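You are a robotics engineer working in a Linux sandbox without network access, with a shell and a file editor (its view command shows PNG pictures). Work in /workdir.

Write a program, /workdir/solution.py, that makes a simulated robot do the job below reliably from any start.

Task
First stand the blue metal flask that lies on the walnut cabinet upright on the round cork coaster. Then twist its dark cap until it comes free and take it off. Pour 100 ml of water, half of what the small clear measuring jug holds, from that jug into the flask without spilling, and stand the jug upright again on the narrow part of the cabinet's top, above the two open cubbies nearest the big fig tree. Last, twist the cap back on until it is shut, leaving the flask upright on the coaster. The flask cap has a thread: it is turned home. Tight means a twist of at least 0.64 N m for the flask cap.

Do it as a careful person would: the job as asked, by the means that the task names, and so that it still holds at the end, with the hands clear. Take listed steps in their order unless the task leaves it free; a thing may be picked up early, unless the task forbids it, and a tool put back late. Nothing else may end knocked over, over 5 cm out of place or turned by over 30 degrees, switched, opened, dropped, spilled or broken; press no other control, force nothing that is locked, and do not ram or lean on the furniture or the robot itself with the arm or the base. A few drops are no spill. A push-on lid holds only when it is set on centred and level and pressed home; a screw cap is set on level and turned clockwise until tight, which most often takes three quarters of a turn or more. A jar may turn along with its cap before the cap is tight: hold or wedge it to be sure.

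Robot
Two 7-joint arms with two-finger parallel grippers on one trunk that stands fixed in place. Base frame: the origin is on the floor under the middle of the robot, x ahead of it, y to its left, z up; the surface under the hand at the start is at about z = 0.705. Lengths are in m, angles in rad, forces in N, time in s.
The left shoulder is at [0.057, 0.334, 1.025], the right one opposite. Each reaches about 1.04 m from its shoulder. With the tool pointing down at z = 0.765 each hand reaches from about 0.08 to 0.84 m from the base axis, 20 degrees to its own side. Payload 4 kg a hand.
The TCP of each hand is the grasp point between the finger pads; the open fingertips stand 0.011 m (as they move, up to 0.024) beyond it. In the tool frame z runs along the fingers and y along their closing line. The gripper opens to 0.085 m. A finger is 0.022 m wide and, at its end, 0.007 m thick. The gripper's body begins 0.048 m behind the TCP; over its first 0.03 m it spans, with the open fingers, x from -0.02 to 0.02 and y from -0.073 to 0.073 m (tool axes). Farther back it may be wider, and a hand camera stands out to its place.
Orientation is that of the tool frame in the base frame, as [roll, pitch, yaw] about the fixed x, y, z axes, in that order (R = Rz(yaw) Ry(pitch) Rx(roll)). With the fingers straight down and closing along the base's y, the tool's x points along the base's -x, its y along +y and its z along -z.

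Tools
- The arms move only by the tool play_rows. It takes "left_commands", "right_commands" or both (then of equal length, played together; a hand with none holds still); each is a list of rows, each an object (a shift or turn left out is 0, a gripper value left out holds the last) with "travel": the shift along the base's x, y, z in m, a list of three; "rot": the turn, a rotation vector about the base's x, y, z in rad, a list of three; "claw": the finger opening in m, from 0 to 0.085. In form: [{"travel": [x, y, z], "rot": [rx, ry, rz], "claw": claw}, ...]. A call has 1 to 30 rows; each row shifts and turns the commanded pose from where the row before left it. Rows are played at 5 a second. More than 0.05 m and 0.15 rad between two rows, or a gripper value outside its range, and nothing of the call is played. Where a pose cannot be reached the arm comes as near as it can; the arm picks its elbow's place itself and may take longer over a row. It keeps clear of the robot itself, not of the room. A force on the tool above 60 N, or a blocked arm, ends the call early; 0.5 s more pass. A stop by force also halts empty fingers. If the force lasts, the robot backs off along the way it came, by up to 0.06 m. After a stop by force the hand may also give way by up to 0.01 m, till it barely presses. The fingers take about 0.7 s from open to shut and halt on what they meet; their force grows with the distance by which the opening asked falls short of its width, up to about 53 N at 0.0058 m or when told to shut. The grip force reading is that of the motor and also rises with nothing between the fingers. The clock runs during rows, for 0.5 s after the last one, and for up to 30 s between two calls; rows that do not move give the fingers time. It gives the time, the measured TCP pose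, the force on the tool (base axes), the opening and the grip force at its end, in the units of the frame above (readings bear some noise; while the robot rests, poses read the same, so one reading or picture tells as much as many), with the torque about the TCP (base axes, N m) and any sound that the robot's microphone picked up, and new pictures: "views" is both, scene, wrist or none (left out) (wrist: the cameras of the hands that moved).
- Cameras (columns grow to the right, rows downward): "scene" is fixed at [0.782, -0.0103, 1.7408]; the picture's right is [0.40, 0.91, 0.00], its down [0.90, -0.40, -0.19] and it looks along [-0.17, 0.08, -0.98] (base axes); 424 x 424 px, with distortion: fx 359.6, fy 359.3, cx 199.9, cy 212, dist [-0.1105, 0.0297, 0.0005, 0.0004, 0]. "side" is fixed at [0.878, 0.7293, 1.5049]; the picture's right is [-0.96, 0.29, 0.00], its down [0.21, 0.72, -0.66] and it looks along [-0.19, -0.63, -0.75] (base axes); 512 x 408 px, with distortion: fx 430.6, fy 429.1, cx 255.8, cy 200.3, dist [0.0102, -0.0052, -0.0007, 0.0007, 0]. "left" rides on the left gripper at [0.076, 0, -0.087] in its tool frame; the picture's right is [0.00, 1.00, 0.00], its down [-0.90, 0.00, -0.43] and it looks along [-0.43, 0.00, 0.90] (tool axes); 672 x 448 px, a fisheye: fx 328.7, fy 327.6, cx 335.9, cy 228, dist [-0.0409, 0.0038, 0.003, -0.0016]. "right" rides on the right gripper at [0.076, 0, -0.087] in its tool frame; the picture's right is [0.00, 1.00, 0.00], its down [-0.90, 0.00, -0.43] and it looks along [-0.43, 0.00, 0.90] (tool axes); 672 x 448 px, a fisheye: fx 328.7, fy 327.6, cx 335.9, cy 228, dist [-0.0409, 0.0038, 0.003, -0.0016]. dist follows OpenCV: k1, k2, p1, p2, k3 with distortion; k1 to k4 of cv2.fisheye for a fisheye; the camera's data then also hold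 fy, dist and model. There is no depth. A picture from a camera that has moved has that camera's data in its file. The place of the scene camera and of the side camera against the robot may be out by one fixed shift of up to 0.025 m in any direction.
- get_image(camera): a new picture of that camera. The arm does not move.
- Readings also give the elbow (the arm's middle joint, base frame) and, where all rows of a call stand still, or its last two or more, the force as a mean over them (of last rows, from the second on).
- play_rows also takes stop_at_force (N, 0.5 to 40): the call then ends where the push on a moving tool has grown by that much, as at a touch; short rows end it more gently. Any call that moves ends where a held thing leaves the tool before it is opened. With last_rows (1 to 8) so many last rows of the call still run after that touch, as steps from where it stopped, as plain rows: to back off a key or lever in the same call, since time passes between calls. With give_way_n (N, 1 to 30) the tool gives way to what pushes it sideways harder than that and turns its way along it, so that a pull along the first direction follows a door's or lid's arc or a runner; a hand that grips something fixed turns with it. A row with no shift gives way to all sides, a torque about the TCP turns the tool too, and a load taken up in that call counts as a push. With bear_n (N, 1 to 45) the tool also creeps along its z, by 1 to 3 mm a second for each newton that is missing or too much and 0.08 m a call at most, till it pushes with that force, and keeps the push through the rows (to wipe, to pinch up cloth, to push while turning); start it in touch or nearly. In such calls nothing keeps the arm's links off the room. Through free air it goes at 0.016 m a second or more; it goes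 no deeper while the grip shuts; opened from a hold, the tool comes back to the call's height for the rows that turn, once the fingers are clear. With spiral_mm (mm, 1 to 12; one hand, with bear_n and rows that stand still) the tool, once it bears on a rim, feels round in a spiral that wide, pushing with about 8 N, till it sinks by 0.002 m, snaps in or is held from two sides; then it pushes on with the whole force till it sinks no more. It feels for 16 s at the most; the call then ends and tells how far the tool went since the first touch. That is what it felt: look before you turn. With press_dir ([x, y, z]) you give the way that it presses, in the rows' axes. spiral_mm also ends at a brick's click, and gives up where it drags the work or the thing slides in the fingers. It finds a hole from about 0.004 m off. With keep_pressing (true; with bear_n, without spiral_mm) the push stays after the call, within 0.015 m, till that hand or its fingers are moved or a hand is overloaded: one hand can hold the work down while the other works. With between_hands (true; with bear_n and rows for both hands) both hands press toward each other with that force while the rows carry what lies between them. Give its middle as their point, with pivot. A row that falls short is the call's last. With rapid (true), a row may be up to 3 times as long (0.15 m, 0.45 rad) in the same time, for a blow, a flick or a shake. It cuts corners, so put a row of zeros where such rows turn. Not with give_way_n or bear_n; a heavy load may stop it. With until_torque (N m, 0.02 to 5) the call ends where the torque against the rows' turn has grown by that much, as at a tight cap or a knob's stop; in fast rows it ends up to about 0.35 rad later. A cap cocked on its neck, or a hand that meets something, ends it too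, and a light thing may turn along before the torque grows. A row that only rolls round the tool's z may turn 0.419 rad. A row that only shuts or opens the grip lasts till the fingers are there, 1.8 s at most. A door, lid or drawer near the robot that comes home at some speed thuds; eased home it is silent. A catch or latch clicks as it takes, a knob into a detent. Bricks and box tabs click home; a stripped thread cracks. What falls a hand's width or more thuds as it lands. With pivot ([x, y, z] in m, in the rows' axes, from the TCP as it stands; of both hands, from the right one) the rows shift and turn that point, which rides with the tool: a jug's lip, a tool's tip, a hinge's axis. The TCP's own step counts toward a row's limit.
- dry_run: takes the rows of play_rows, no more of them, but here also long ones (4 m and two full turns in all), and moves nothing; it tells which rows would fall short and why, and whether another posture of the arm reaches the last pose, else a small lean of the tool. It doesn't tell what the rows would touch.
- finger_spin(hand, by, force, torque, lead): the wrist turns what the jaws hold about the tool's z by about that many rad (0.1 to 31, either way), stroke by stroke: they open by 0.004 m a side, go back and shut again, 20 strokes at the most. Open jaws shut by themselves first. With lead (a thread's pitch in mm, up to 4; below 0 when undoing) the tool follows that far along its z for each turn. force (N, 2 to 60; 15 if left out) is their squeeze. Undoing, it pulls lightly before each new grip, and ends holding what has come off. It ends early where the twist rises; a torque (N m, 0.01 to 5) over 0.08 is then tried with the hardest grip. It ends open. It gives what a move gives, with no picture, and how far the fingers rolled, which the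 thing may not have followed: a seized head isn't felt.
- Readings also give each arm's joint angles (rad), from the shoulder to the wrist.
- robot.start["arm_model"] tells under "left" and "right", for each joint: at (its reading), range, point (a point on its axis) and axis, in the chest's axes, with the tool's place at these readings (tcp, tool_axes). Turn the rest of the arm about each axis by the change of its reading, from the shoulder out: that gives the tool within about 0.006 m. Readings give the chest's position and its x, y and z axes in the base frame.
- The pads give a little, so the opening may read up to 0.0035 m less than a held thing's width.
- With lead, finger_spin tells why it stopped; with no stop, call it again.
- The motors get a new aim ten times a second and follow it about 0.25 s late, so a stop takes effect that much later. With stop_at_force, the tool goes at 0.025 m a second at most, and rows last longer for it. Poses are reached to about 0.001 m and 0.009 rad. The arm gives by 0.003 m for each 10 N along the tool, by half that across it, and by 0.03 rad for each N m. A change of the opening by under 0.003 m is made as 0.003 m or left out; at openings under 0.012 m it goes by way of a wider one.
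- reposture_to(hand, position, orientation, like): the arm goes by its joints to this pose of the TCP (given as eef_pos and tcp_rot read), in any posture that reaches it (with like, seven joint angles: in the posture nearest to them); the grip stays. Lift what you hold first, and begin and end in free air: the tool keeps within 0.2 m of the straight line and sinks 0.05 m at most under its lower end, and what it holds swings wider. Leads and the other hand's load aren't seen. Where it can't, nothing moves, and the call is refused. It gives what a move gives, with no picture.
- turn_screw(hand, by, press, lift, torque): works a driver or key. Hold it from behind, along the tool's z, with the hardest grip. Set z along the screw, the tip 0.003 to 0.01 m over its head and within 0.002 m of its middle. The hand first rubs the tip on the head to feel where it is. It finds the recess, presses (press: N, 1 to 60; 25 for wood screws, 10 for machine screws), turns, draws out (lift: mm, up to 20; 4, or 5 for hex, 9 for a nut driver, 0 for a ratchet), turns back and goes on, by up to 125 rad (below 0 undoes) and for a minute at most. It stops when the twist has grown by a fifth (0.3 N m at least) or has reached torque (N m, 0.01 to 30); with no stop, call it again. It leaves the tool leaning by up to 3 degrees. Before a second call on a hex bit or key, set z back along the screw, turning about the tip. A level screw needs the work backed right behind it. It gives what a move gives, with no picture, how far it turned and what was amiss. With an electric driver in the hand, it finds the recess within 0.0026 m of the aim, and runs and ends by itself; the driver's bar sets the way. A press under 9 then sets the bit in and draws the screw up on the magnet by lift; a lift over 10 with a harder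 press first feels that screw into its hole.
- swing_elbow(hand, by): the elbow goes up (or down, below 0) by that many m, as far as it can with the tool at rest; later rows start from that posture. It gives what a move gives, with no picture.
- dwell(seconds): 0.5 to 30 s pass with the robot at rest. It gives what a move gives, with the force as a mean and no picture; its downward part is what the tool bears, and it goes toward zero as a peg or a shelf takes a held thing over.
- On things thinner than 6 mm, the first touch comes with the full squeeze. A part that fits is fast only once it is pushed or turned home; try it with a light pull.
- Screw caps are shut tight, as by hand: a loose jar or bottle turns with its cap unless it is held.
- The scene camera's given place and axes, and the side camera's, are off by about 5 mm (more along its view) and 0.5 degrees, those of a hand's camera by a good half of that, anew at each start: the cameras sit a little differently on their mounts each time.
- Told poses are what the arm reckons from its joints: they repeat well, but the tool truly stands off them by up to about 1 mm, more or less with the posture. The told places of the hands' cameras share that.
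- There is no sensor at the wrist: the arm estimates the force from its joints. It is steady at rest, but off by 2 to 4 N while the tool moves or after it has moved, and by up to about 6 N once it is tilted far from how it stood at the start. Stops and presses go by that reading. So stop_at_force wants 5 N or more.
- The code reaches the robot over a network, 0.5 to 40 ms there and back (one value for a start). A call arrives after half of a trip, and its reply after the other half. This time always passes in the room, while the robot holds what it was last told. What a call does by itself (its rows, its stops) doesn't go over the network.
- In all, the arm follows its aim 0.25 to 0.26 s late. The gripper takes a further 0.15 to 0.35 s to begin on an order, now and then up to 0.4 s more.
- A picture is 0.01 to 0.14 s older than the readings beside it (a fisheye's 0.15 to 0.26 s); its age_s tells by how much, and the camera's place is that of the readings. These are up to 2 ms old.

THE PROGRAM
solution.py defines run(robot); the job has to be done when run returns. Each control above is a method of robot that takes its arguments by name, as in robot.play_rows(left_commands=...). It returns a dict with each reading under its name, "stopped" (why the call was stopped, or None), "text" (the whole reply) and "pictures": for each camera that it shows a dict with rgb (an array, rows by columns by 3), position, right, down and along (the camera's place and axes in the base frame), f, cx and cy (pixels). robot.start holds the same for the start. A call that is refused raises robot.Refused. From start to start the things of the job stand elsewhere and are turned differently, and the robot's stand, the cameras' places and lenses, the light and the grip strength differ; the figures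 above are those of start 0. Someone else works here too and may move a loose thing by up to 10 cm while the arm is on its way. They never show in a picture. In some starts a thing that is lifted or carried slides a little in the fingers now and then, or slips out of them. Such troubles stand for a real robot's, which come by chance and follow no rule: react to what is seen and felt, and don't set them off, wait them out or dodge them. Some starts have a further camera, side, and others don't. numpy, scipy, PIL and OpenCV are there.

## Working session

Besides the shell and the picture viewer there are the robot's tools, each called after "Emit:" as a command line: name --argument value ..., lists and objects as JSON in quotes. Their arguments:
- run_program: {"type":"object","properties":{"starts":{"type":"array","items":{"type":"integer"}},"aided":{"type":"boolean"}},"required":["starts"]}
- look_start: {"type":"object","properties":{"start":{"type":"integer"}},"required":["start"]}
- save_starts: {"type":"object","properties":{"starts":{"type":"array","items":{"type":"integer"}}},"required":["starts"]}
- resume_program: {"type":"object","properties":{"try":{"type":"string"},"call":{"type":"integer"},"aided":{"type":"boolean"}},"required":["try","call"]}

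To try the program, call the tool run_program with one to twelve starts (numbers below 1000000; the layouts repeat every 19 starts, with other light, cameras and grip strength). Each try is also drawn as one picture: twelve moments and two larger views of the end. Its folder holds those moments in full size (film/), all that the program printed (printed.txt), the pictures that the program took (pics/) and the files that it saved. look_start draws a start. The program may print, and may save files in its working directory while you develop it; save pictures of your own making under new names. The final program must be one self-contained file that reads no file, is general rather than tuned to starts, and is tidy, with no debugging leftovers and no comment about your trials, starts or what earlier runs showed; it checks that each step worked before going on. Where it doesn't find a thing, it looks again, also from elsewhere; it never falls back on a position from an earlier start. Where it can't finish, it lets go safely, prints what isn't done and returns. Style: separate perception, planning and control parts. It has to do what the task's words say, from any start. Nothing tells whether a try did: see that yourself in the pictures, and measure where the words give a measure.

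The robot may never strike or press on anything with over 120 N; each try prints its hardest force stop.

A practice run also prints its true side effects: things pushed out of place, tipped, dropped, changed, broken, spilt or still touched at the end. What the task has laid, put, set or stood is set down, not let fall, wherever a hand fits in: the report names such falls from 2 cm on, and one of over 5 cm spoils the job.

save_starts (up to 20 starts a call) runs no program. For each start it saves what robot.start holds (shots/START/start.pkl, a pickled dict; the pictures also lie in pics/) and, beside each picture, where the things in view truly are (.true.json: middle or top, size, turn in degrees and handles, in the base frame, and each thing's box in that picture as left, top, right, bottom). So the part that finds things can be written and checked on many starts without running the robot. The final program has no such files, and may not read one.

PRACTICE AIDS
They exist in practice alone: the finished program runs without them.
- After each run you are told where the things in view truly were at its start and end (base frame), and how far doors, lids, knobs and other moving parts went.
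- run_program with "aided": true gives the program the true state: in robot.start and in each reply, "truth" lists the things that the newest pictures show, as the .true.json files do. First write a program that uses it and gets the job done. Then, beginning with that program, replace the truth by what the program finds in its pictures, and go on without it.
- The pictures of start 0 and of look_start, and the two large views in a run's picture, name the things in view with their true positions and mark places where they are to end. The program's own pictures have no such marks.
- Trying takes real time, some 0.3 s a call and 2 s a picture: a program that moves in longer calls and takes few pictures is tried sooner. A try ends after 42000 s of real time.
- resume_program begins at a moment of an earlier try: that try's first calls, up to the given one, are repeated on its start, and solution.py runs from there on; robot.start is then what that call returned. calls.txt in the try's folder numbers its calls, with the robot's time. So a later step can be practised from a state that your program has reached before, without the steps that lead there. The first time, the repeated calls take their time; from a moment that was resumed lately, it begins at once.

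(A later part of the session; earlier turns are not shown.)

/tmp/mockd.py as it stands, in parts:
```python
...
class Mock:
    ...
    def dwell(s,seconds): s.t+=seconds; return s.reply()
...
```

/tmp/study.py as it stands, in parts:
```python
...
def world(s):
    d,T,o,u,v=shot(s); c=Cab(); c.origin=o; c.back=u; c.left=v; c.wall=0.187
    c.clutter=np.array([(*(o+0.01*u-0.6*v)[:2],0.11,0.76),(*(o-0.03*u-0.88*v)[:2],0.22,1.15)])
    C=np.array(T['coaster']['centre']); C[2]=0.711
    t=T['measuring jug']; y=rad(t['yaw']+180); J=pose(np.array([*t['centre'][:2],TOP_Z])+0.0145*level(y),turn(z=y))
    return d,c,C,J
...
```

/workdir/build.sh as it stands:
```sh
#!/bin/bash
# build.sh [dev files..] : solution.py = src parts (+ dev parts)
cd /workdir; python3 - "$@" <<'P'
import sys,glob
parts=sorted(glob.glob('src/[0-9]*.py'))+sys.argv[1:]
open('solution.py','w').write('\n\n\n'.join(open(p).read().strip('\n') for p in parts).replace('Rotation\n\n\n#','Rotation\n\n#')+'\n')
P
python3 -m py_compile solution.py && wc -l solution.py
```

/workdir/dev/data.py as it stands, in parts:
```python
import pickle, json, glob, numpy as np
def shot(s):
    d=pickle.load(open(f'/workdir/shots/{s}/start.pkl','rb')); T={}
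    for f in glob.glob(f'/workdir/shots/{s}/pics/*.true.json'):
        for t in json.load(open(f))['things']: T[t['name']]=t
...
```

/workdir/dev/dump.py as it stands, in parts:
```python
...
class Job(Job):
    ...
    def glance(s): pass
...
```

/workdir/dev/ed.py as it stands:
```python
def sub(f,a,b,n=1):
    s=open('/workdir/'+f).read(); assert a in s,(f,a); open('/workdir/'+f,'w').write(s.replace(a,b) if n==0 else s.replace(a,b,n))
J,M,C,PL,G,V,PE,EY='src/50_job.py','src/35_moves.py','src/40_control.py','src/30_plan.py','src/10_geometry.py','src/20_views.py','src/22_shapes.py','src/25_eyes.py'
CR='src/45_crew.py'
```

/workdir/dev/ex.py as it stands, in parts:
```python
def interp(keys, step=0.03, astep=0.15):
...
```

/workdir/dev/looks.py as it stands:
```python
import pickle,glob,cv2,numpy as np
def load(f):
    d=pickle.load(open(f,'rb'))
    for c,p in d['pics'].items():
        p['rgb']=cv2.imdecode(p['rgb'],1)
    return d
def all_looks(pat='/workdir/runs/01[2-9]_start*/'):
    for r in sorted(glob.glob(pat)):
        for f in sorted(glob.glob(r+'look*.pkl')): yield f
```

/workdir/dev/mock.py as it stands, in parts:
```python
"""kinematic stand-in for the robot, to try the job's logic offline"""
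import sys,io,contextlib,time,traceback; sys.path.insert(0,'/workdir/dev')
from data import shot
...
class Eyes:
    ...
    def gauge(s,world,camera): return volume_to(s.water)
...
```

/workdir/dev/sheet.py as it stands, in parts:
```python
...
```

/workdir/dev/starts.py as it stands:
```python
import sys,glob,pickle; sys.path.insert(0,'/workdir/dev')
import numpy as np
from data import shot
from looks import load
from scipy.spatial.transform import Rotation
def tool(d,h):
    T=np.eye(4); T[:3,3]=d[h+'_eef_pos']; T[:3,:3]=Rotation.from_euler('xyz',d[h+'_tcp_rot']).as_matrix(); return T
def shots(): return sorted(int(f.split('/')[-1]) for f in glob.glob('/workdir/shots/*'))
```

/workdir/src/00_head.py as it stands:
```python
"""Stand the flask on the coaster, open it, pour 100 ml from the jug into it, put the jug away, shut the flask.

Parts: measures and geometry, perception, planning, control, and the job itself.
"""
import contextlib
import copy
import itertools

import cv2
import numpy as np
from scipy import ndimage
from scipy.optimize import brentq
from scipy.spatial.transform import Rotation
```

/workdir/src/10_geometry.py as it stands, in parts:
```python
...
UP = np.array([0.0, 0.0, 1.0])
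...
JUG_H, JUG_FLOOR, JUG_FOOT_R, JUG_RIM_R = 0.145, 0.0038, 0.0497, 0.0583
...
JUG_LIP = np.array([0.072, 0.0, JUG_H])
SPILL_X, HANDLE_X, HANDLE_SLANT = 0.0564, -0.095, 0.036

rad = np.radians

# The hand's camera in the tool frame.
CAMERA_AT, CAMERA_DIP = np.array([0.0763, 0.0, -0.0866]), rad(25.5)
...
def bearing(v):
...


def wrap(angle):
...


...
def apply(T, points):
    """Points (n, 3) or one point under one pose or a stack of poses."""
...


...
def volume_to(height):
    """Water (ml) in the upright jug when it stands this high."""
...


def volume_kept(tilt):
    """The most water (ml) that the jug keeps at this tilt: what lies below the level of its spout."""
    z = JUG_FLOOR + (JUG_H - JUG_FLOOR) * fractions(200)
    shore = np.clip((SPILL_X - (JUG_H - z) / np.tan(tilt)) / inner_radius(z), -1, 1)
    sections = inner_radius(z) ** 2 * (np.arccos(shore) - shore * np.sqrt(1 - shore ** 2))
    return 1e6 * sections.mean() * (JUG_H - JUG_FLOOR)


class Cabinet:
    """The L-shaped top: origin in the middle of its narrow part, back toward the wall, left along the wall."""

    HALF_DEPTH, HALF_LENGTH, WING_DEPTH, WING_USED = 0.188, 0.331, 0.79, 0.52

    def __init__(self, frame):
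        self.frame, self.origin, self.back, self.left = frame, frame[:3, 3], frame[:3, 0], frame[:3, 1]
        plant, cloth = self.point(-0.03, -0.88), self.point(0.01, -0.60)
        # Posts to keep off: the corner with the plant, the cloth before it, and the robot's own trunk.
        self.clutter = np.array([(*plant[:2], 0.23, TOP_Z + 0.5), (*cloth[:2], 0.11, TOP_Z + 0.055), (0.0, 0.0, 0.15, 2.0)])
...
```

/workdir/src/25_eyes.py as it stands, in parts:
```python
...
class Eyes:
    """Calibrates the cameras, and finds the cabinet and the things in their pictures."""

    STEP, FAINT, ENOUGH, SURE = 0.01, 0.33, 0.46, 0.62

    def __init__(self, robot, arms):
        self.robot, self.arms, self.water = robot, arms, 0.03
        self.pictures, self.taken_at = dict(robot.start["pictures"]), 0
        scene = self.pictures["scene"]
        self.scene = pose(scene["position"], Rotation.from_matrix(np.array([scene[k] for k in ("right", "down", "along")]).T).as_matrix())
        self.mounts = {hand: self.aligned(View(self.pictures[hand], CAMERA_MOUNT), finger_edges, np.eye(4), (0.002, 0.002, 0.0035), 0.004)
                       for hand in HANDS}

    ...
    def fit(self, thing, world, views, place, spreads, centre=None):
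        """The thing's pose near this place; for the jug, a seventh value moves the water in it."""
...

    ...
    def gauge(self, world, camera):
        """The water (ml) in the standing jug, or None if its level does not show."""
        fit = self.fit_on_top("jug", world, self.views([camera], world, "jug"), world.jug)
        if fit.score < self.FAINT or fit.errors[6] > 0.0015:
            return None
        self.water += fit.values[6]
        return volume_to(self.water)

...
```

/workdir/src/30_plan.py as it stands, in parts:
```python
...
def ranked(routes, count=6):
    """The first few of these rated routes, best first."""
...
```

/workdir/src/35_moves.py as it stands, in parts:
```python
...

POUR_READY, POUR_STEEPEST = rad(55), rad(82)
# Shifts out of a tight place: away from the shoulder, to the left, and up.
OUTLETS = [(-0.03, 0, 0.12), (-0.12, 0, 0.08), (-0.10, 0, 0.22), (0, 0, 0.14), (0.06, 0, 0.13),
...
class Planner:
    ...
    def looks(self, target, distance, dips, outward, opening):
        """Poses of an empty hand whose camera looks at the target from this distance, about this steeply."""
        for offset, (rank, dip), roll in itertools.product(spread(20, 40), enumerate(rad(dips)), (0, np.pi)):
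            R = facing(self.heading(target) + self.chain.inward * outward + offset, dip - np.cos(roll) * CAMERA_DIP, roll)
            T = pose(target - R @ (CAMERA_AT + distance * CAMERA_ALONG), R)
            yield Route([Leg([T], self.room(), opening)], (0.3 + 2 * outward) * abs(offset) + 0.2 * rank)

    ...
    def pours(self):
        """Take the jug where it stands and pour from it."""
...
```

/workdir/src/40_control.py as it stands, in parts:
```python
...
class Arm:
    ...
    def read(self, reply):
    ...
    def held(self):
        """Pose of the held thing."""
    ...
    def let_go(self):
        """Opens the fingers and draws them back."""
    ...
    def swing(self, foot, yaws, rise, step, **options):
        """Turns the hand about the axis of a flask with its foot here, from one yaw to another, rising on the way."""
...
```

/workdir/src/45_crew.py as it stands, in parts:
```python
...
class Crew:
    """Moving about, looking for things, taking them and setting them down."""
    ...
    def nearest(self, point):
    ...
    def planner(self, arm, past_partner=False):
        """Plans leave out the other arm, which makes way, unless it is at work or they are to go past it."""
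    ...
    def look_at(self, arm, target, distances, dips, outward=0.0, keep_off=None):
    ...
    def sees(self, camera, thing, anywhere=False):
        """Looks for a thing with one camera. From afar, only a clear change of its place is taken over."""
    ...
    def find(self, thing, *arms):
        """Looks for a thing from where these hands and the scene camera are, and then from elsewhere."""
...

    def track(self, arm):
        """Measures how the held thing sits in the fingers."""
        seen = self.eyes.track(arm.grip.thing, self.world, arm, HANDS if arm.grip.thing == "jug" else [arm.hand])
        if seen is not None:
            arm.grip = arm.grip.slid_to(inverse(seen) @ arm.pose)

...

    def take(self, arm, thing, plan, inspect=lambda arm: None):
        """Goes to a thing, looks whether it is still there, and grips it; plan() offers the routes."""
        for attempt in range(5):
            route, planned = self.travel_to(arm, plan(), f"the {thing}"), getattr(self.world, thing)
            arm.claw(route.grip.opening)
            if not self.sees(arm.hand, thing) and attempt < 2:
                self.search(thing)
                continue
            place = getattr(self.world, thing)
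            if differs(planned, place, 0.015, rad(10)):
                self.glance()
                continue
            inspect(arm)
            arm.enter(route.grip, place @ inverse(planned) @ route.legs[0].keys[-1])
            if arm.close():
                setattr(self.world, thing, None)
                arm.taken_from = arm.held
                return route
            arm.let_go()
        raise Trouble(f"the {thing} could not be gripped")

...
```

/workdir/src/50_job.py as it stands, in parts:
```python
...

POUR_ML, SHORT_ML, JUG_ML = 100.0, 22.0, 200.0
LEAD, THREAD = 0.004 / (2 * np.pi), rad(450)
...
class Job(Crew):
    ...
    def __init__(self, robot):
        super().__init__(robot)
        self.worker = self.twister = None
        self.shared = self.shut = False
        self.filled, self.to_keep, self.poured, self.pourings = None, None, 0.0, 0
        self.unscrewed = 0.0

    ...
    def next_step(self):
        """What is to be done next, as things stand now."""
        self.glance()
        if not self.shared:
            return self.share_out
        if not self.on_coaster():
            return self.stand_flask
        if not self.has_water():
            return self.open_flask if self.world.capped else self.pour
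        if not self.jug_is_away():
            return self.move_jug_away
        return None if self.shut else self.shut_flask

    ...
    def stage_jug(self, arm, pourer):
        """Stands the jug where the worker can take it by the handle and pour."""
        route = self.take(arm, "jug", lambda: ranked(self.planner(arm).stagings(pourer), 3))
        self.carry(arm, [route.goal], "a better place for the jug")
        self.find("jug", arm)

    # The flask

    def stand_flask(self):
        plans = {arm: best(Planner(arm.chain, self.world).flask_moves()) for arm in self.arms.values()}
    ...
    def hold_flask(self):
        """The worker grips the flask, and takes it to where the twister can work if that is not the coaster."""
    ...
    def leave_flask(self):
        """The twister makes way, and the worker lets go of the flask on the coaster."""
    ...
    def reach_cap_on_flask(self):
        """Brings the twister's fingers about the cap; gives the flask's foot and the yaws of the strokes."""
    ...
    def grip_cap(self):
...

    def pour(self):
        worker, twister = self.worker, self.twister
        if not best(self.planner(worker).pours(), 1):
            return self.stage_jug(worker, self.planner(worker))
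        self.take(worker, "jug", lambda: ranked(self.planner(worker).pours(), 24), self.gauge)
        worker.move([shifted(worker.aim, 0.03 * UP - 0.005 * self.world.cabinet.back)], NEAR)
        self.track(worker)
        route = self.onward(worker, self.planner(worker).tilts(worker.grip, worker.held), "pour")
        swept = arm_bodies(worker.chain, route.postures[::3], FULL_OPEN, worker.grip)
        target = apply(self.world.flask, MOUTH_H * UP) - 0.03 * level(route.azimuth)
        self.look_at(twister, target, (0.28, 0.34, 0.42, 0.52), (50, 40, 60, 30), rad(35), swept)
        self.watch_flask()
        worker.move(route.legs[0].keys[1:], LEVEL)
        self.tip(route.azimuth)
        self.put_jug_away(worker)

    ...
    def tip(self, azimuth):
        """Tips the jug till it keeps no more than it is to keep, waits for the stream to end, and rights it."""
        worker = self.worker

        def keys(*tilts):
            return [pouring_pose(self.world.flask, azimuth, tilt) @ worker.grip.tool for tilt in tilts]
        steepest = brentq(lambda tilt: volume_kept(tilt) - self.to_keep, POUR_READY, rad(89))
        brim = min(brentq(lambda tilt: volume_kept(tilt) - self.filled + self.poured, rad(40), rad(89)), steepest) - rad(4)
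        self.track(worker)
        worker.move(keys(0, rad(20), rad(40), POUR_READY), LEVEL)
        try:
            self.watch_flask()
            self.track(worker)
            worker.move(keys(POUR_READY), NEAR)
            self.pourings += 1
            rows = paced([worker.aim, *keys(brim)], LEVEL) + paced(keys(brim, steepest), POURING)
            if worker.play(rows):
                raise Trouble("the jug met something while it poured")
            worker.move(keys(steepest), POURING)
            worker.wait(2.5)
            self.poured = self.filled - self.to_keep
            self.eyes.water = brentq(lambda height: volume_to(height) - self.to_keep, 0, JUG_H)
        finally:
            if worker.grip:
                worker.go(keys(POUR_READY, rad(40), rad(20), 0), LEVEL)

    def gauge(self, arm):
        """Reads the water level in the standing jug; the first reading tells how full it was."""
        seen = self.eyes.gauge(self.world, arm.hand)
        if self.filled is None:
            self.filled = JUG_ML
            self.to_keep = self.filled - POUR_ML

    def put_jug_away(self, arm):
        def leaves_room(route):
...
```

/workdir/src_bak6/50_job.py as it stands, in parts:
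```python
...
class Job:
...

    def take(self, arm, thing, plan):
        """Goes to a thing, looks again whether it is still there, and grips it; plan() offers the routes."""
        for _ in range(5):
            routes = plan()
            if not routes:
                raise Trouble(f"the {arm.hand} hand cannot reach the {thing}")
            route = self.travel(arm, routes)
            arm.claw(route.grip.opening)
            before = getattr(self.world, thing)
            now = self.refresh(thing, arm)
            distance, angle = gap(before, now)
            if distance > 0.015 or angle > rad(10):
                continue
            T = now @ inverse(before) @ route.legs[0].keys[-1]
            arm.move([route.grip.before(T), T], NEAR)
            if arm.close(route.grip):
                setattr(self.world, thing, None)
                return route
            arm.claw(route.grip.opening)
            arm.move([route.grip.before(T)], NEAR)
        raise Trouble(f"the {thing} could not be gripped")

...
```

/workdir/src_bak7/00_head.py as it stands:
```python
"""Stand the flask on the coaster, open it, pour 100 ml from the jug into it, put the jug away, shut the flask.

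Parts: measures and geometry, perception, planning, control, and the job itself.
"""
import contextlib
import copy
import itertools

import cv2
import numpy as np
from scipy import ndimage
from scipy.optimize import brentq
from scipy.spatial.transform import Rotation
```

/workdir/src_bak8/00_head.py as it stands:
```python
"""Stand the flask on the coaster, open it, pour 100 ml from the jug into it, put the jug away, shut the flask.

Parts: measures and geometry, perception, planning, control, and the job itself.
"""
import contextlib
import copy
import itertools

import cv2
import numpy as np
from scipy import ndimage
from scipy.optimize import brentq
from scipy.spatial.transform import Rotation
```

```bash
cd /workdir && cp -r src src_bak9
cat > /tmp/e1.py <<'E'
import sys; sys.path.insert(0,'/workdir/dev')
from ed import *
sub(G,"SPILL_X, HANDLE_X, HANDLE_SLANT = 0.0564, -0.095, 0.036","SPILL_X, HANDLE_X, HANDLE_SLANT = 0.0601, -0.095, 0.036")
sub(EY,"""        self.water += fit.values[6]
        return volume_to(self.water)""","""        self.water += fit.values[6]
        return volume_to(self.water - self.MENISCUS)""")
sub(EY,"    STEP, FAINT, ENOUGH, SURE = 0.01, 0.33, 0.46, 0.62\n","    STEP, MENISCUS = 0.01, 0.0011\n    FAINT, ENOUGH, SURE = 0.33, 0.46, 0.62\n")
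sub(M,"(0.3 + 2 * outward) * abs(offset)","(0.3 + 2 * abs(outward)) * abs(offset)")
sub(CR,"""    def track(self, arm):""",'''    def gauge(self):
        """The water (ml) in the standing jug, once two low looks through its wall agree on it; else None."""
        readings = []
        for outward in rad([0, 30, -30, 50]):
            middle = apply(self.world.jug, 0.04 * UP)
            lookers = (arm for arm in self.nearest(middle) if self.look_at(arm, middle, (0.23, 0.29), (24, 19), outward))
            arm = next(lookers, None)
            seen = arm and self.sees(arm.hand, "jug") and self.eyes.gauge(self.world, arm.hand)
            if seen:
                earlier = min(readings, key=lambda reading: abs(reading - seen), default=np.inf)
                if abs(earlier - seen) < 6:
                    return (earlier + seen) / 2
                readings.append(seen)
        return None

    def track(self, arm):''')
sub(CR,"def take(self, arm, thing, plan, inspect=lambda arm: None):","def take(self, arm, thing, plan):")
sub(CR,"            inspect(arm)\n","")
sub(J,"POUR_ML, SHORT_ML, JUG_ML = 100.0, 22.0, 200.0","POUR_ML, LEEWAY_ML, GAUGE_ML = 100.0, 12.0, 8.0")
sub(J,"SHORT_ML","LEEWAY_ML",0)
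sub(J,"self.filled, self.to_keep, self.poured, self.pourings = None, None, 0.0, 0","self.filled, self.poured, self.pourings = None, 0.0, 0")
sub(J,"""        self.glance()
        if not self.shared:""","""        self.glance()
        if self.filled is None:
            return self.measure_fill
        if not self.shared:""")
sub(J,"ranked(self.planner(worker).pours(), 24), self.gauge)","ranked(self.planner(worker).pours(), 24))")
sub(J,"""        steepest = brentq(lambda tilt: volume_kept(tilt) - self.to_keep, POUR_READY, rad(89))
        brim = min(brentq(lambda tilt: volume_kept(tilt) - self.filled + self.poured, rad(40), rad(89)), steepest) - rad(4)
""","""        to_keep = self.filled - POUR_ML
        steepest, brim = tilt_keeping(to_keep), tilt_keeping(self.filled - self.poured) - rad(4)
""")
sub(J,"""            self.poured = self.filled - self.to_keep
            self.eyes.water = brentq(lambda height: volume_to(height) - self.to_keep, 0, JUG_H)
""","""            self.poured, self.eyes.water = POUR_ML, height_of(to_keep)
""")
sub(J,'''    def gauge(self, arm):
        """Reads the water level in the standing jug; the first reading tells how full it was."""
        seen = self.eyes.gauge(self.world, arm.hand)
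        if self.filled is None:
            self.filled = JUG_ML
            self.to_keep = self.filled - POUR_ML

''','')
sub(J,'''    def pour(self):
''','''    def measure_fill(self):
        """The jug is said to hold twice the amount to pour; a clearly different reading overrules that."""
        self.filled = 2 * POUR_ML
        seen = self.gauge()
        if seen and abs(seen - self.filled) > GAUGE_ML:
            self.filled = seen

    def pour(self):
''')
sub(J,"""        self.find("jug", arm)
        self.gauge(arm)
""","""        self.find("jug", arm)
        left = self.gauge()
        if left:
            self.poured = self.filled - left
""")
sub(G,'''    return 1e6 * sections.mean() * (JUG_H - JUG_FLOOR)
''','''    return 1e6 * sections.mean() * (JUG_H - JUG_FLOOR)


def height_of(volume):
    heights = np.linspace(JUG_FLOOR, JUG_H, 50)
    return float(np.interp(volume, volume_to(heights), heights))


def tilt_keeping(volume):
    tilts = np.linspace(POUR_STEEPEST, POUR_READY, 50)
    return float(np.interp(volume, [volume_kept(tilt) for tilt in tilts], tilts))
''')
sub(M,"POUR_READY, POUR_STEEPEST = rad(55), rad(82)\n","")
sub(G,"rad = np.radians\n","rad = np.radians\nPOUR_READY, POUR_STEEPEST = rad(55), rad(82)\n")
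sub('src/00_head.py',"from scipy.optimize import brentq\n","")
E
python3 /tmp/e1.py && grep -n brentq src/* dev/mock.py; cat > /tmp/t.py <<'E'
import sys; sys.path.insert(0,'/workdir/dev')
from pl import *
print([round(volume_kept(rad(t)),1) for t in (55,60,65,67,70,73,74,75.9,78,82)], np.degrees([tilt_keeping(v) for v in (200,100,69.8)]), height_of(100), volume_to(0.0314-0.0011), volume_to(0.01475-0.0011))
E
python3 /tmp/t.py; cat dev/mock.py | head -150
```

```text
[np.float64(456.9), np.float64(345.1), np.float64(243.4), np.float64(206.3), np.float64(154.8), np.float64(108.7), np.float64(94.6), np.float64(69.8), np.float64(45.5), np.float64(10.8)] [67.3506 73.6124 75.8997] 0.017370097033953348 198.36862150934203 72.24370236972787
"""kinematic stand-in for the robot, to try the job's logic offline"""
import sys,io,contextlib,time,traceback; sys.path.insert(0,'/workdir/dev')
from data import shot
import glob
for f in sorted(glob.glob('/workdir/src/[0-9]*.py'))+['/workdir/dev/aided.py']: exec(compile(open(f).read(),f,'exec'))
class Eyes:
    def __init__(s,robot,arms): s.robot,s.arms,s.m=robot,arms,robot.r; robot.arms=arms; s.water=0.03
    def cabinet(s): return s.m.cab
    def refine(s,world): pass
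    def locate(s,thing,world,camera,anywhere=False): return s.m.C if thing=='coaster' else settled(thing,s.m.P[thing],world)
    def distance(s,camera,place): return 0.3
    def track(s,thing,world,arm,cameras): return None
    def gauge(s,world,camera): return volume_to(s.water)
    def capped(s,world,cameras): return not differs(s.m.P['cap'],cap_seat(s.m.P['flask']),0.015,9)

class Refused(Exception): pass
import os; FAULT=int(os.environ.get('FAULT',0))
class Mock:
    Refused=Refused
    def __init__(s,k,rnd=None):
        d,T,o,u,v=shot(k); s.T=T; s.ch={h:Chain(d,h) for h in HANDS}; s.t=0
        s.q={h:np.array(d[h+'_joint angles']) for h in HANDS}; s.aim={h:s.fk(h) for h in HANDS}; s.op={h:0.085 for h in HANDS}; s.held={h:None for h in HANDS}
        s.P={'flask':true_pose(T,'flask'),'jug':true_pose(T,'jug')}; s.C=true_pose(T,'coaster'); s.screw=0.0; s.cab=Cabinet(standing(o,bearing(u))); s.fault=FAULT; s.n=0; s.rnd=np.random.default_rng(k+1000*FAULT)
        if rnd is not None:
            cab=Cabinet(standing(o,bearing(u)))
            while True:
                C=cab.point(rnd.uniform(-0.137,0.11),rnd.uniform(-0.3,-0.1)); J=cab.point(rnd.uniform(-0.12,0.12),rnd.uniform(-0.34,-0.18)); y=rnd.uniform(-np.pi,np.pi)
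                H=J-0.1*level(y)
                if np.linalg.norm(C-J)>0.14 and np.linalg.norm(C-H)>0.075 and (H-o)@u<0.18 and (J+0.071*level(y)-o)@u<0.19: break
            s.C=pose(C+COASTER_H*UP); s.P['jug']=standing(J,y)
        s.P['cap']=cap_seat(s.P['flask']); s.start=dict(d,**s.reply()); s.start['pictures']={c:None for c in d['pictures']}
    def fk(s,h): return s.ch[h].forward(s.q[h][None])[0][0]
    def reply(s,stopped=None):
        r=dict(stopped=stopped,time_s=s.t,pictures={})
        for h in HANDS:
            T=s.fk(h); r.update({h+'_eef_pos':T[:3,3].round(4).tolist(),h+'_tcp_rot':Rotation.from_matrix(T[:3,:3]).as_euler('xyz').tolist(),h+'_joint angles':s.q[h].tolist(),h+'_opening':s.op[h],h+'_moment':[0,0,0],
               h+'_force':[0,0,-8 if s.held[h] and s.held[h][0]=='cap' and s.screw<rad(450) and (T@s.held[h][1])[2,3]-s.P['cap'][2,3]>0.004 else 0]})
        F,J=s.P['flask'],s.P['jug']; jc=apply(J,(-0.0145,0,0.0725))
        r['truth']=[dict(name='vacuum flask',centre=apply(F,(0,0,0.1015)).round(4).tolist(),yaw=np.degrees(bearing(F[:3,2]))-90,tilt=np.degrees(lean(F))),dict(name='flask cap',centre=apply(s.P['cap'],(0,0,0.02)).round(4).tolist(),yaw=0,tilt=0),
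            dict(name='coaster',centre=s.C[:3,3].tolist(),yaw=0,tilt=0),dict(name='measuring jug',centre=jc.round(4).tolist(),yaw=np.degrees(bearing(-J[:3,0])),tilt=np.degrees(lean(J)),foot_top_z=[J[2,3],0]),s.T['narrow walnut top']]
        return r
    def carry(s,h):
        if s.held[h]:
            n,G=s.held[h]; new=s.fk(h)@G
            if n=='cap' and (np.linalg.norm(new[:3,3]-cap_seat(s.P['flask'])[:3,3])<0.009 or s.screw<rad(450)):
                d=wrap(bearing(new[:3,0])-bearing(s.P['cap'][:3,0])); s.screw=min(s.screw+d,rad(460))
                if s.screw<rad(450): new=pose(cap_seat(s.P['flask'])[:3,3]+LEAD*s.screw*UP,new[:3,:3])
            if n=='flask' and s.screw<rad(450): s.P['cap']=new@inverse(s.P['flask'])@s.P['cap']
            s.P[n]=new
    def play_rows(s,left_commands=None,right_commands=None,until_torque=None,**kw):
        h='left' if left_commands else 'right'; rows=left_commands or right_commands; assert len(rows)<=30
        for r in rows:
            tr,ro=np.array(r.get('travel',[0,0,0.])),np.array(r.get('rot',[0,0,0.])); assert np.linalg.norm(tr)<=0.05 and np.linalg.norm(ro)<=0.15,r
            s.aim[h]=pose(s.aim[h][:3,3]+tr,turn(*ro)@s.aim[h][:3,:3]); goal=s.aim[h]
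            if s.held[h] and s.held[h][0]=='cap' and s.screw<rad(450): goal=shifted(goal,-max((goal@s.held[h][1])[2,3]-s.P['cap'][2,3]-0.002,0)*UP)
            q=s.q[h]; q=q-0.25*np.sign(q)*np.maximum(np.abs(q)-(s.ch[h].high-0.35),0); s.q[h]=s.ch[h].solve(q[None],goal,4)[0][0]; s.t+=0.2; s.carry(h)
            if until_torque and s.screw<0: s.aim[h]=s.fk(h); s.screw=0.0; return s.reply('torque')
            if s.fault and 'claw' not in r and not until_torque and s.rnd.random()<0.002:
                s.aim[h]=s.fk(h); kind=s.rnd.integers(3); print('FAULT',kind,s.held[h] and s.held[h][0])
                if kind==0: return s.reply('stopped: blocked')
                if kind==1 and s.held[h] and s.held[h][0]!='jug' and (s.held[h][0]=='flask' and s.screw<1 and lies(s.P['flask']) or s.held[h][0]=='cap' and s.screw>rad(449) and span(s.P['cap'][:3,3],s.P['flask'][:3,3])>0.08 and s.cab.margin(s.P['cap'][:3,3])>0.05):
                    n=s.held[h][0]; s.held[h]=None; s.op[h]=0.0; s.P[n]=settled(n,s.P[n],World(s.cab))
                    if n=='flask': s.P['cap']=cap_seat(s.P[n])
                    return s.reply('lost')
            if 'claw' in r:
                s.t+=1; s.op[h]=r['claw']; T=s.fk(h); p=T[:3,3]
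                if r['claw']>0: s.held[h]=None; continue
                c,f,j=(apply(inverse(s.P[n]),p) for n in ('cap','flask','jug'))
                n,w=('cap',0.065) if np.hypot(*c[:2])<0.02 and 0<c[2]<0.04 else ('flask',0.065) if np.hypot(*f[:2])<0.02 and 0<f[2]<0.18 else ('jug',0.0072) if abs(np.hypot(*j[:2])-0.057)<0.008 else ('jug',0.01 if abs(T[:3,1]@s.P['jug'][:3,0])>0.7 else 0.021) if abs(j[0]+0.095)<0.012 and abs(j[1])<0.012 else (None,0)
                s.op[h]=w; s.held[h]=n and (n,inverse(T)@s.P[n])
        s.t+=0.5; return s.reply()
    def reposture_to(s,hand,position,orientation,like):
        T=pose(position,Rotation.from_euler('xyz',orientation).as_matrix()); q,miss,_=s.ch[hand].solve(np.array([like]),T,6); assert miss[0]<2e-3
        s.q[hand]=q[0]; s.aim[hand]=T; s.t+=4; s.carry(hand); return s.reply()
    def dwell(s,seconds): s.t+=seconds; return s.reply()
    def get_image(s,camera): return s.reply()
if __name__=='__main__':
    import signal
    def late(*a): Job.wind_down2,Job.wind_down=Job.wind_down,lambda s:setattr(Job,'wind_down',Job.wind_down2); raise KeyboardInterrupt
    signal.signal(signal.SIGALRM,late)
    for a in sys.argv[1:]:
        if a=='-v': continue
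        k=int(a); m=Mock(k%19,np.random.default_rng(k) if k>=19 else None); out=io.StringIO(); t0=time.time()
        signal.alarm(int(os.environ.get('LIMIT',100)))
        with contextlib.redirect_stdout(out):
            try: run(m)
            except KeyboardInterrupt: print('TIMEOUT',traceback.format_exc(-30)[:0])
            except Exception: print(traceback.format_exc())
        L=out.getvalue().splitlines()
        if '-v' in sys.argv: print('\n'.join(l[:170] for l in L))
        print(k,'sim %.0f real %.0f repo %d'%(m.t,time.time()-t0,sum(' repo ' in l for l in L)),''.join(l.split()[1][:3]+l.split()[3][0]+' ' for l in L if l.startswith('STEP')),[l for l in L if not l.startswith(('  #','real','  look','STEP','  TEXT'))],flush=True)
```

```bash
cd /workdir && for s in 57 58 59 60 63 66 69; do echo == $s; grep -E "oM|TEXT" runs/016_start$s/printed.txt | sed -E 's/ q\[[^]]*\]//; s/\[0\.[0-9]+, -?0\.[0-9]+, (0\.[0-9]+)\] o/z\1 o/; s/HELD.*\|//' | cut -c1-250 | tail -5; done; (./build.sh; OMP_NUM_THREADS=1 python3 dev/mock.py 0 1 12 6)
```

```text
== 57
  #193 t417.3 play l n20 z0.9199 o0.0652 F[-1.9, -1.0, 1.9] M[0.42, -0.26, 0.28] | lag[0, 0, 1] oM[-0.55, 0.39, -0.02]  cap[0.685, 0.011, 0.915] y-88 t0
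  #197 t429.1 play l n20 z0.9193 o0.0652 F[-2.2, 1.2, 3.1] M[0.33, 0.04, 0.32] | lag[0, 0, 2] oM[-0.45, 0.15, -0.48]  flask[0.686, 0.011, 0.814] y-107 t1 cap[0.685, 0.011, 0.915] y-177 t1
  #201 t440.6 play l n20 z0.9194 o0.0652 F[-2.3, -1.7, 3.8] M[0.2, 0.05, 0.55] | lag[0, 0, 3] oM[-0.59, 0.39, 0.08]  flask[0.686, 0.011, 0.813] y-108 t1 cap[0.685, 0.011, 0.913] y93 t1
  #205 t452.3 play l n20 z0.9192 o0.0652 F[-0.4, -0.1, 3.1] M[0.28, 0.0, -0.05] STOP stopped in row 20 (left hand): the torque grew by the amount asked; the commanded pose is now the measured one | lag[1, 0, 4] oM[-0.56, 0.12, 0.04]  flask[0.686, 0.0
  #209 t459.6 play l n20 z0.9173 o0.0652 F[-1.2, 0.1, 3.8] M[-0.15, -0.1, -0.11] STOP stopped in row 3 (left hand): the torque grew by the amount asked; the commanded pose is now the measured one | lag[0, -1, 2] oM[-0.41, 0.56, 0.21]  flask[0.686, 0.
== 58
  #232 t456.7 play l n11 z0.9161 o0.0651 F[-0.2, -0.5, 3.6] M[0.19, 0.43, 0.04] | lag[0, -1, -1] oM[0.22, 0.24, 0.05]  flask[0.84, -0.074, 0.813] y-110 t0 coaster[0.847, -0.077, 0.708] y178 t0 cap[0.84, -0.074, 0.914] y128 t0
  #236 t464.9 play l n11 z0.9146 o0.0651 F[-1.1, 0.1, 2.6] M[0.13, 0.3, 0.1] | lag[0, -1, -2] oM[0.15, 0.32, 0.05]  flask[0.84, -0.074, 0.813] y-110 t0 cap[0.84, -0.074, 0.913] y77 t0
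  #240 t473.4 play l n11 z0.9138 o0.0655 F[-1.2, -0.5, 3.6] M[0.25, 0.2, 0.22] | lag[0, 0, -2] oM[0.07, 0.3, 0.11]  coaster[0.847, -0.077, 0.708] y178 t0 cap[0.84, -0.074, 0.913] y27 t0
  #244 t482.8 play l n11 z0.9129 o0.0655 F[-0.9, -0.4, 1.4] M[0.2, 0.11, -0.04] STOP stopped in row 11 (left hand): the torque grew by the amount asked; the commanded pose is now the measured one | lag[1, 0, -3] oM[0.07, 0.23, 0.33]  flask[0.841, -0.
  #248 t489.7 play l n11 z0.916 o0.0651 F[1.0, -1.2, 1.4] M[0.29, 0.34, 0.21] STOP stopped in row 3 (left hand): the torque grew by the amount asked; the commanded pose is now the measured one | lag[0, 0, 1] oM[0.33, -0.02, 0.3]  flask[0.842, -0.073,
== 59
  #217 t447.4 play l n16 z0.9209 o0.0651 F[-2.8, -2.1, -0.2] M[0.26, -0.13, 0.41] | lag[0, 0, 4] oM[-0.19, 0.17, 0.28]  cap[0.774, -0.004, 0.914] y78 t0
  #221 t456.6 play l n16 z0.9214 o0.0655 F[-3.4, -3.1, 2.0] M[0.33, -0.13, 0.63] | lag[0, 0, 5] oM[-0.19, -0.04, 0.01]  cap[0.774, -0.004, 0.913] y8 t0
  #225 t465.9 play l n16 z0.9207 o0.0655 F[-2.6, -3.2, -1.7] M[0.27, -0.43, 0.5] | lag[0, 0, 5] oM[-0.18, -0.11, 0.39]  flask[0.774, -0.004, 0.813] y-107 t0 cap[0.774, -0.004, 0.912] y-62 t0
  #229 t473.9 play l n16 z0.9216 o0.0655 F[-4.8, -1.1, 0.4] M[0.41, -0.4, 0.15] STOP stopped in row 6 (left hand): the torque grew by the amount asked; the commanded pose is now the measured one | lag[0, 1, 6] oM[0.12, -0.23, 0.2]  flask[0.774, -0.00
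  #233 t479.7 play l n16 z0.9164 o0.0651 F[-3.4, -1.9, -1.8] M[0.34, -0.57, -0.51] STOP stopped in row 4 (left hand): the torque grew by the amount asked; the commanded pose is now the measured one | lag[-1, 0, 1] oM[0.01, -0.02, 0.53]  flask[0.774, 
== 60
  #211 t437.5 play l n16 z0.9211 o0.0652 F[-0.5, 0.1, 2.1] M[-0.02, -0.07, 0.24] | lag[-1, 0, 4] oM[0.11, 0.0, 0.03]  flask[0.689, -0.229, 0.813] y-114 t0 cap[0.688, -0.23, 0.914] y148 t0
  #215 t446.6 play l n16 z0.9205 o0.0652 F[1.1, 2.8, 1.4] M[-0.31, 0.27, 0.06] | lag[0, 0, 4] oM[0.33, -0.25, -0.17]  flask[0.689, -0.229, 0.813] y-114 t0 cap[0.688, -0.23, 0.913] y78 t0
  #219 t455.8 play l n16 z0.9204 o0.0656 F[1.4, 2.5, 1.0] M[-0.22, -0.09, 0.22] | lag[0, 1, 5] oM[0.42, -0.3, -0.21]  flask[0.689, -0.229, 0.813] y-114 t0 cap[0.689, -0.23, 0.912] y7 t0
  #223 t463.2 play l n16 z0.9212 o0.0656 F[-0.4, 3.4, 3.2] M[-0.3, 0.29, -0.29] STOP stopped in row 6 (left hand): the torque grew by the amount asked; the commanded pose is now the measured one | lag[0, 0, 6] oM[0.73, -0.47, 0.23]  flask[0.689, -0.2
  #227 t469.1 play l n16 z0.9167 o0.0652 F[-1.3, 2.3, 1.9] M[-0.27, -0.21, -0.27] STOP stopped in row 4 (left hand): the torque grew by the amount asked; the commanded pose is now the measured one | lag[0, -1, 1] oM[0.65, -0.08, 0.14]  flask[0.689, -
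== 63
  #315 t545.5 play r n6 z0.9213 o0.0660 F[0.8, -0.4, 2.6] M[-0.52, 0.17, 0.13] | lag[0, -1, 5] oM[0.01, 0.03, -0.44]  flask[0.973, -0.067, 0.813] y-122 t1 cap[0.974, -0.068, 0.913] y-83 t1
  #319 t551.7 play r n6 z0.921 o0.0660 F[0.2, -0.6, 3.2] M[-0.54, 0.21, 0.06] | lag[0, -1, 5] oM[-0.03, 0.08, -0.55]  flask[0.973, -0.067, 0.813] y-122 t1 cap[0.975, -0.068, 0.913] y-108 t1
  #323 t558.5 play r n6 z0.9213 o0.0652 F[0.6, -1.3, 2.1] M[-0.41, 0.28, 0.75] | lag[0, 0, 6] oM[-0.08, 0.12, -1.1]  flask[0.972, -0.067, 0.813] y-123 t1 coaster[0.974, -0.069, 0.708] y-99 t0 cap[0.974, -0.067, 0.913] y-131 t1
  #347 t603.1 play r n6 z0.9172 o0.0656 F[-0.4, 2.8, 0.7] M[-0.55, 0.16, -0.27] STOP stopped in row 3 (right hand): the torque grew by the amount asked; the commanded pose is now the measured one | lag[-1, 0, 2] oM[0.14, 0.3, -0.22]  flask[0.97, -0.0
  #351 t608.8 play r n6 z0.9178 o0.0656 F[2.0, 2.1, -1.0] M[-0.46, -0.22, -0.92] STOP stopped in row 3 (right hand): the torque grew by the amount asked; the commanded pose is now the measured one | lag[-2, 1, 2] oM[0.3, 0.59, 0.79]  flask[0.968, -0.
== 66
  #285 t508.1 play l n6 z0.9211 o0.0656 F[-1.4, -1.0, 2.5] M[0.17, -0.31, 0.25] | lag[0, -1, 5] oM[-0.42, 0.21, 0.19]  cap[0.913, -0.033, 0.913] y66 t1
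  #289 t514.8 play l n6 z0.9205 o0.0656 F[-1.5, -0.2, 1.9] M[0.15, -0.23, 0.18] | lag[0, 0, 4] oM[-0.29, 0.17, 0.25]  flask[0.913, -0.032, 0.813] y-88 t0 cap[0.913, -0.033, 0.913] y41 t0
  #293 t521.7 play l n6 z0.9209 o0.0656 F[-1.8, -1.7, 0.5] M[-0.11, -0.37, 0.58] | lag[0, -1, 5] oM[-0.3, 0.44, -0.09]  flask[0.913, -0.032, 0.813] y-89 t0 cap[0.913, -0.033, 0.912] y17 t0
  #297 t528.2 play l n6 z0.9214 o0.0653 F[0.5, -0.1, 2.0] M[-0.14, -0.06, 0.22] STOP stopped in row 6 (left hand): the torque grew by the amount asked; the commanded pose is now the measured one | lag[0, 0, 6] oM[0.29, -0.1, -0.09]  flask[0.914, -0.0
  #301 t533.8 play l n6 z0.9171 o0.0653 F[-3.2, -1.0, -0.8] M[-0.12, -0.34, -0.38] STOP stopped in row 3 (left hand): the torque grew by the amount asked; the commanded pose is now the measured one | lag[0, 1, 2] oM[-0.09, 0.31, 0.52]  cap[0.914, -0.
== 69
  #211 t477.2 play r n16 z0.9149 o0.0655 F[-0.1, 1.6, 2.8] M[-0.25, 0.23, -0.12] | lag[-1, 0, 4] oM[-0.23, -0.88, 0.12]  flask[0.692, 0.015, 0.807] y-135 t1 cap[0.693, 0.014, 0.908] y138 t1
  #215 t486.3 play r n16 z0.9145 o0.0655 F[-2.0, 0.8, 3.7] M[-0.11, 0.34, 0.06] | lag[-1, 0, 4] oM[-0.2, -0.92, 0.08]  cap[0.693, 0.014, 0.907] y68 t1
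  #219 t495.5 play r n16 z0.9142 o0.0653 F[-1.3, 0.8, 1.6] M[-0.02, 0.19, -0.23] | lag[-1, 0, 4] oM[-0.16, -0.73, 0.21]  cap[0.694, 0.014, 0.907] y-2 t1
  #223 t504.9 play r n16 z0.9149 o0.0653 F[-0.9, 1.4, 1.3] M[-0.11, -0.16, -0.44] STOP stopped in row 11 (right hand): the torque grew by the amount asked; the commanded pose is now the measured on | lag[-2, 1, 5] oM[-0.13, -0.69, 0.48]  flask[0.692,
  #227 t510.6 play r n16 z0.9112 o0.0660 F[-1.0, -1.5, 1.2] M[0.27, -0.04, 0.01] STOP stopped in row 3 (right hand): the torque grew by the amount asked; the commanded pose is now the measured one | lag[-2, 1, 2] oM[-0.5, -0.81, 0.25]  flask[0.692, 0
2229 solution.py
0 sim 369 real 40 repo 15 meaN shaN star oper pour pour shur Nonr  []
1 sim 428 real 25 repo 10 meaN shaN star oper pour pour shur Nonr  []
12 sim 411 real 55 repo 7 meaN shaN stal opel poul shul Nonl  []
6 sim 489 real 18 repo 8 meaN shaN stal opel poul poul shul Nonl  []
```

View /workdir/runs/016_start57/film.png

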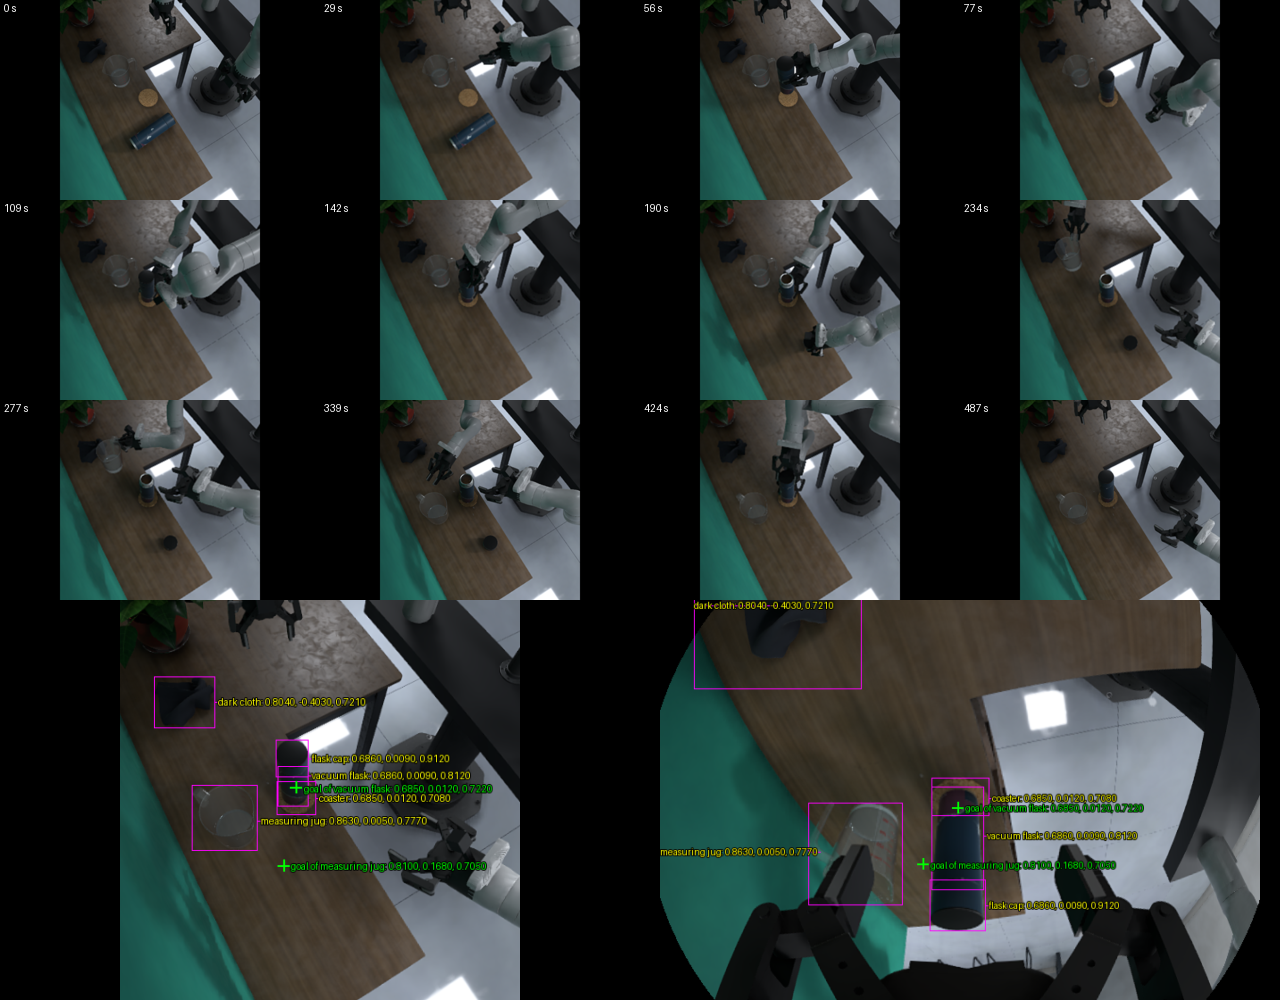

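```bash
cd /workdir && for s in 57 58 59 60 63 66 69; do echo == $s; grep -oE "jug\[[^]]*\] y-?[0-9]+ t[0-9]+" runs/016_start$s/printed.txt | tail -1; done; python3 - <<'E'
import sys; sys.path.insert(0,'dev')
from pl import *
import re
for s in (57,58,59,60,63,66,69):
    d,T,o,u,v=shot(s); p=np.array(eval(re.findall(r'jug(\[[^]]*\]) y',open('runs/016_start%d/printed.txt'%s).read())[-1]))
    print(s,((p-o)@u).round(3),((p-o)@v).round(3))
print(T['narrow walnut top'])
E
```

```text
== 57
jug[0.863, 0.005, 0.777] y-65 t0
== 58
jug[0.86, 0.154, 0.777] y-74 t0
== 59
jug[0.853, 0.177, 0.777] y137 t0
== 60
jug[0.812, 0.004, 0.777] y-80 t0
== 63
jug[0.905, 0.204, 0.777] y-95 t0
== 66
jug[0.811, 0.108, 0.777] y-75 t0
== 69
jug[0.471, 0.803, 0.777] y124 t0
57 0.053 -0.163
58 -0.05 0.085
59 -0.057 0.058
60 0.002 -0.064
63 -0.005 0.085
66 -0.049 0.039
69 -0.009 0.115
{'name': 'narrow walnut top', 'top': [0.56, 0.728, 0.705], 'size': [0.653, 0.364], 'yaw': -45.0}
```

```bash
cd /workdir && cat > dev/tight.py <<'E'
# ---- development only: dry job, then measure the twist that frees the cap ----
class Job(Job):
    def has_water(s): return not s.world.capped or s.pourings
    def jug_is_away(s): s.pourings=1; return True
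    def breakaway(s,tag):
        t=s.twister; foot,(low,high)=s.reach_cap_on_flask(); s.grip_cap(); r=s.eyes.robot; y=low
        for k in range(14):
            rep=r.dwell(seconds=0.6); T=r.truth
            print('  BREAK',tag,'%.1f deg'%np.degrees(y-low),'Mz twister %.2f worker %.2f'%(rep[t.hand+'_moment'][2],rep[s.worker.hand+'_moment'][2]),'cap %.1f flask %.1f'%(T['flask cap']['yaw'],T['vacuum flask']['yaw']),'tool %.1f'%np.degrees(wrap(bearing(t.held[:3,0])-low)))
            t.swing(foot,(y,y+0.025),0,0.0125); y+=0.025
        t.let_go()
    def shut_flask(s):
        super().shut_flask(); s.hold_flask(); s.breakaway('end'); s.leave_flask()
E
./build.sh dev/aided.py dev/tight.py
```

```text
2338 solution.py
```

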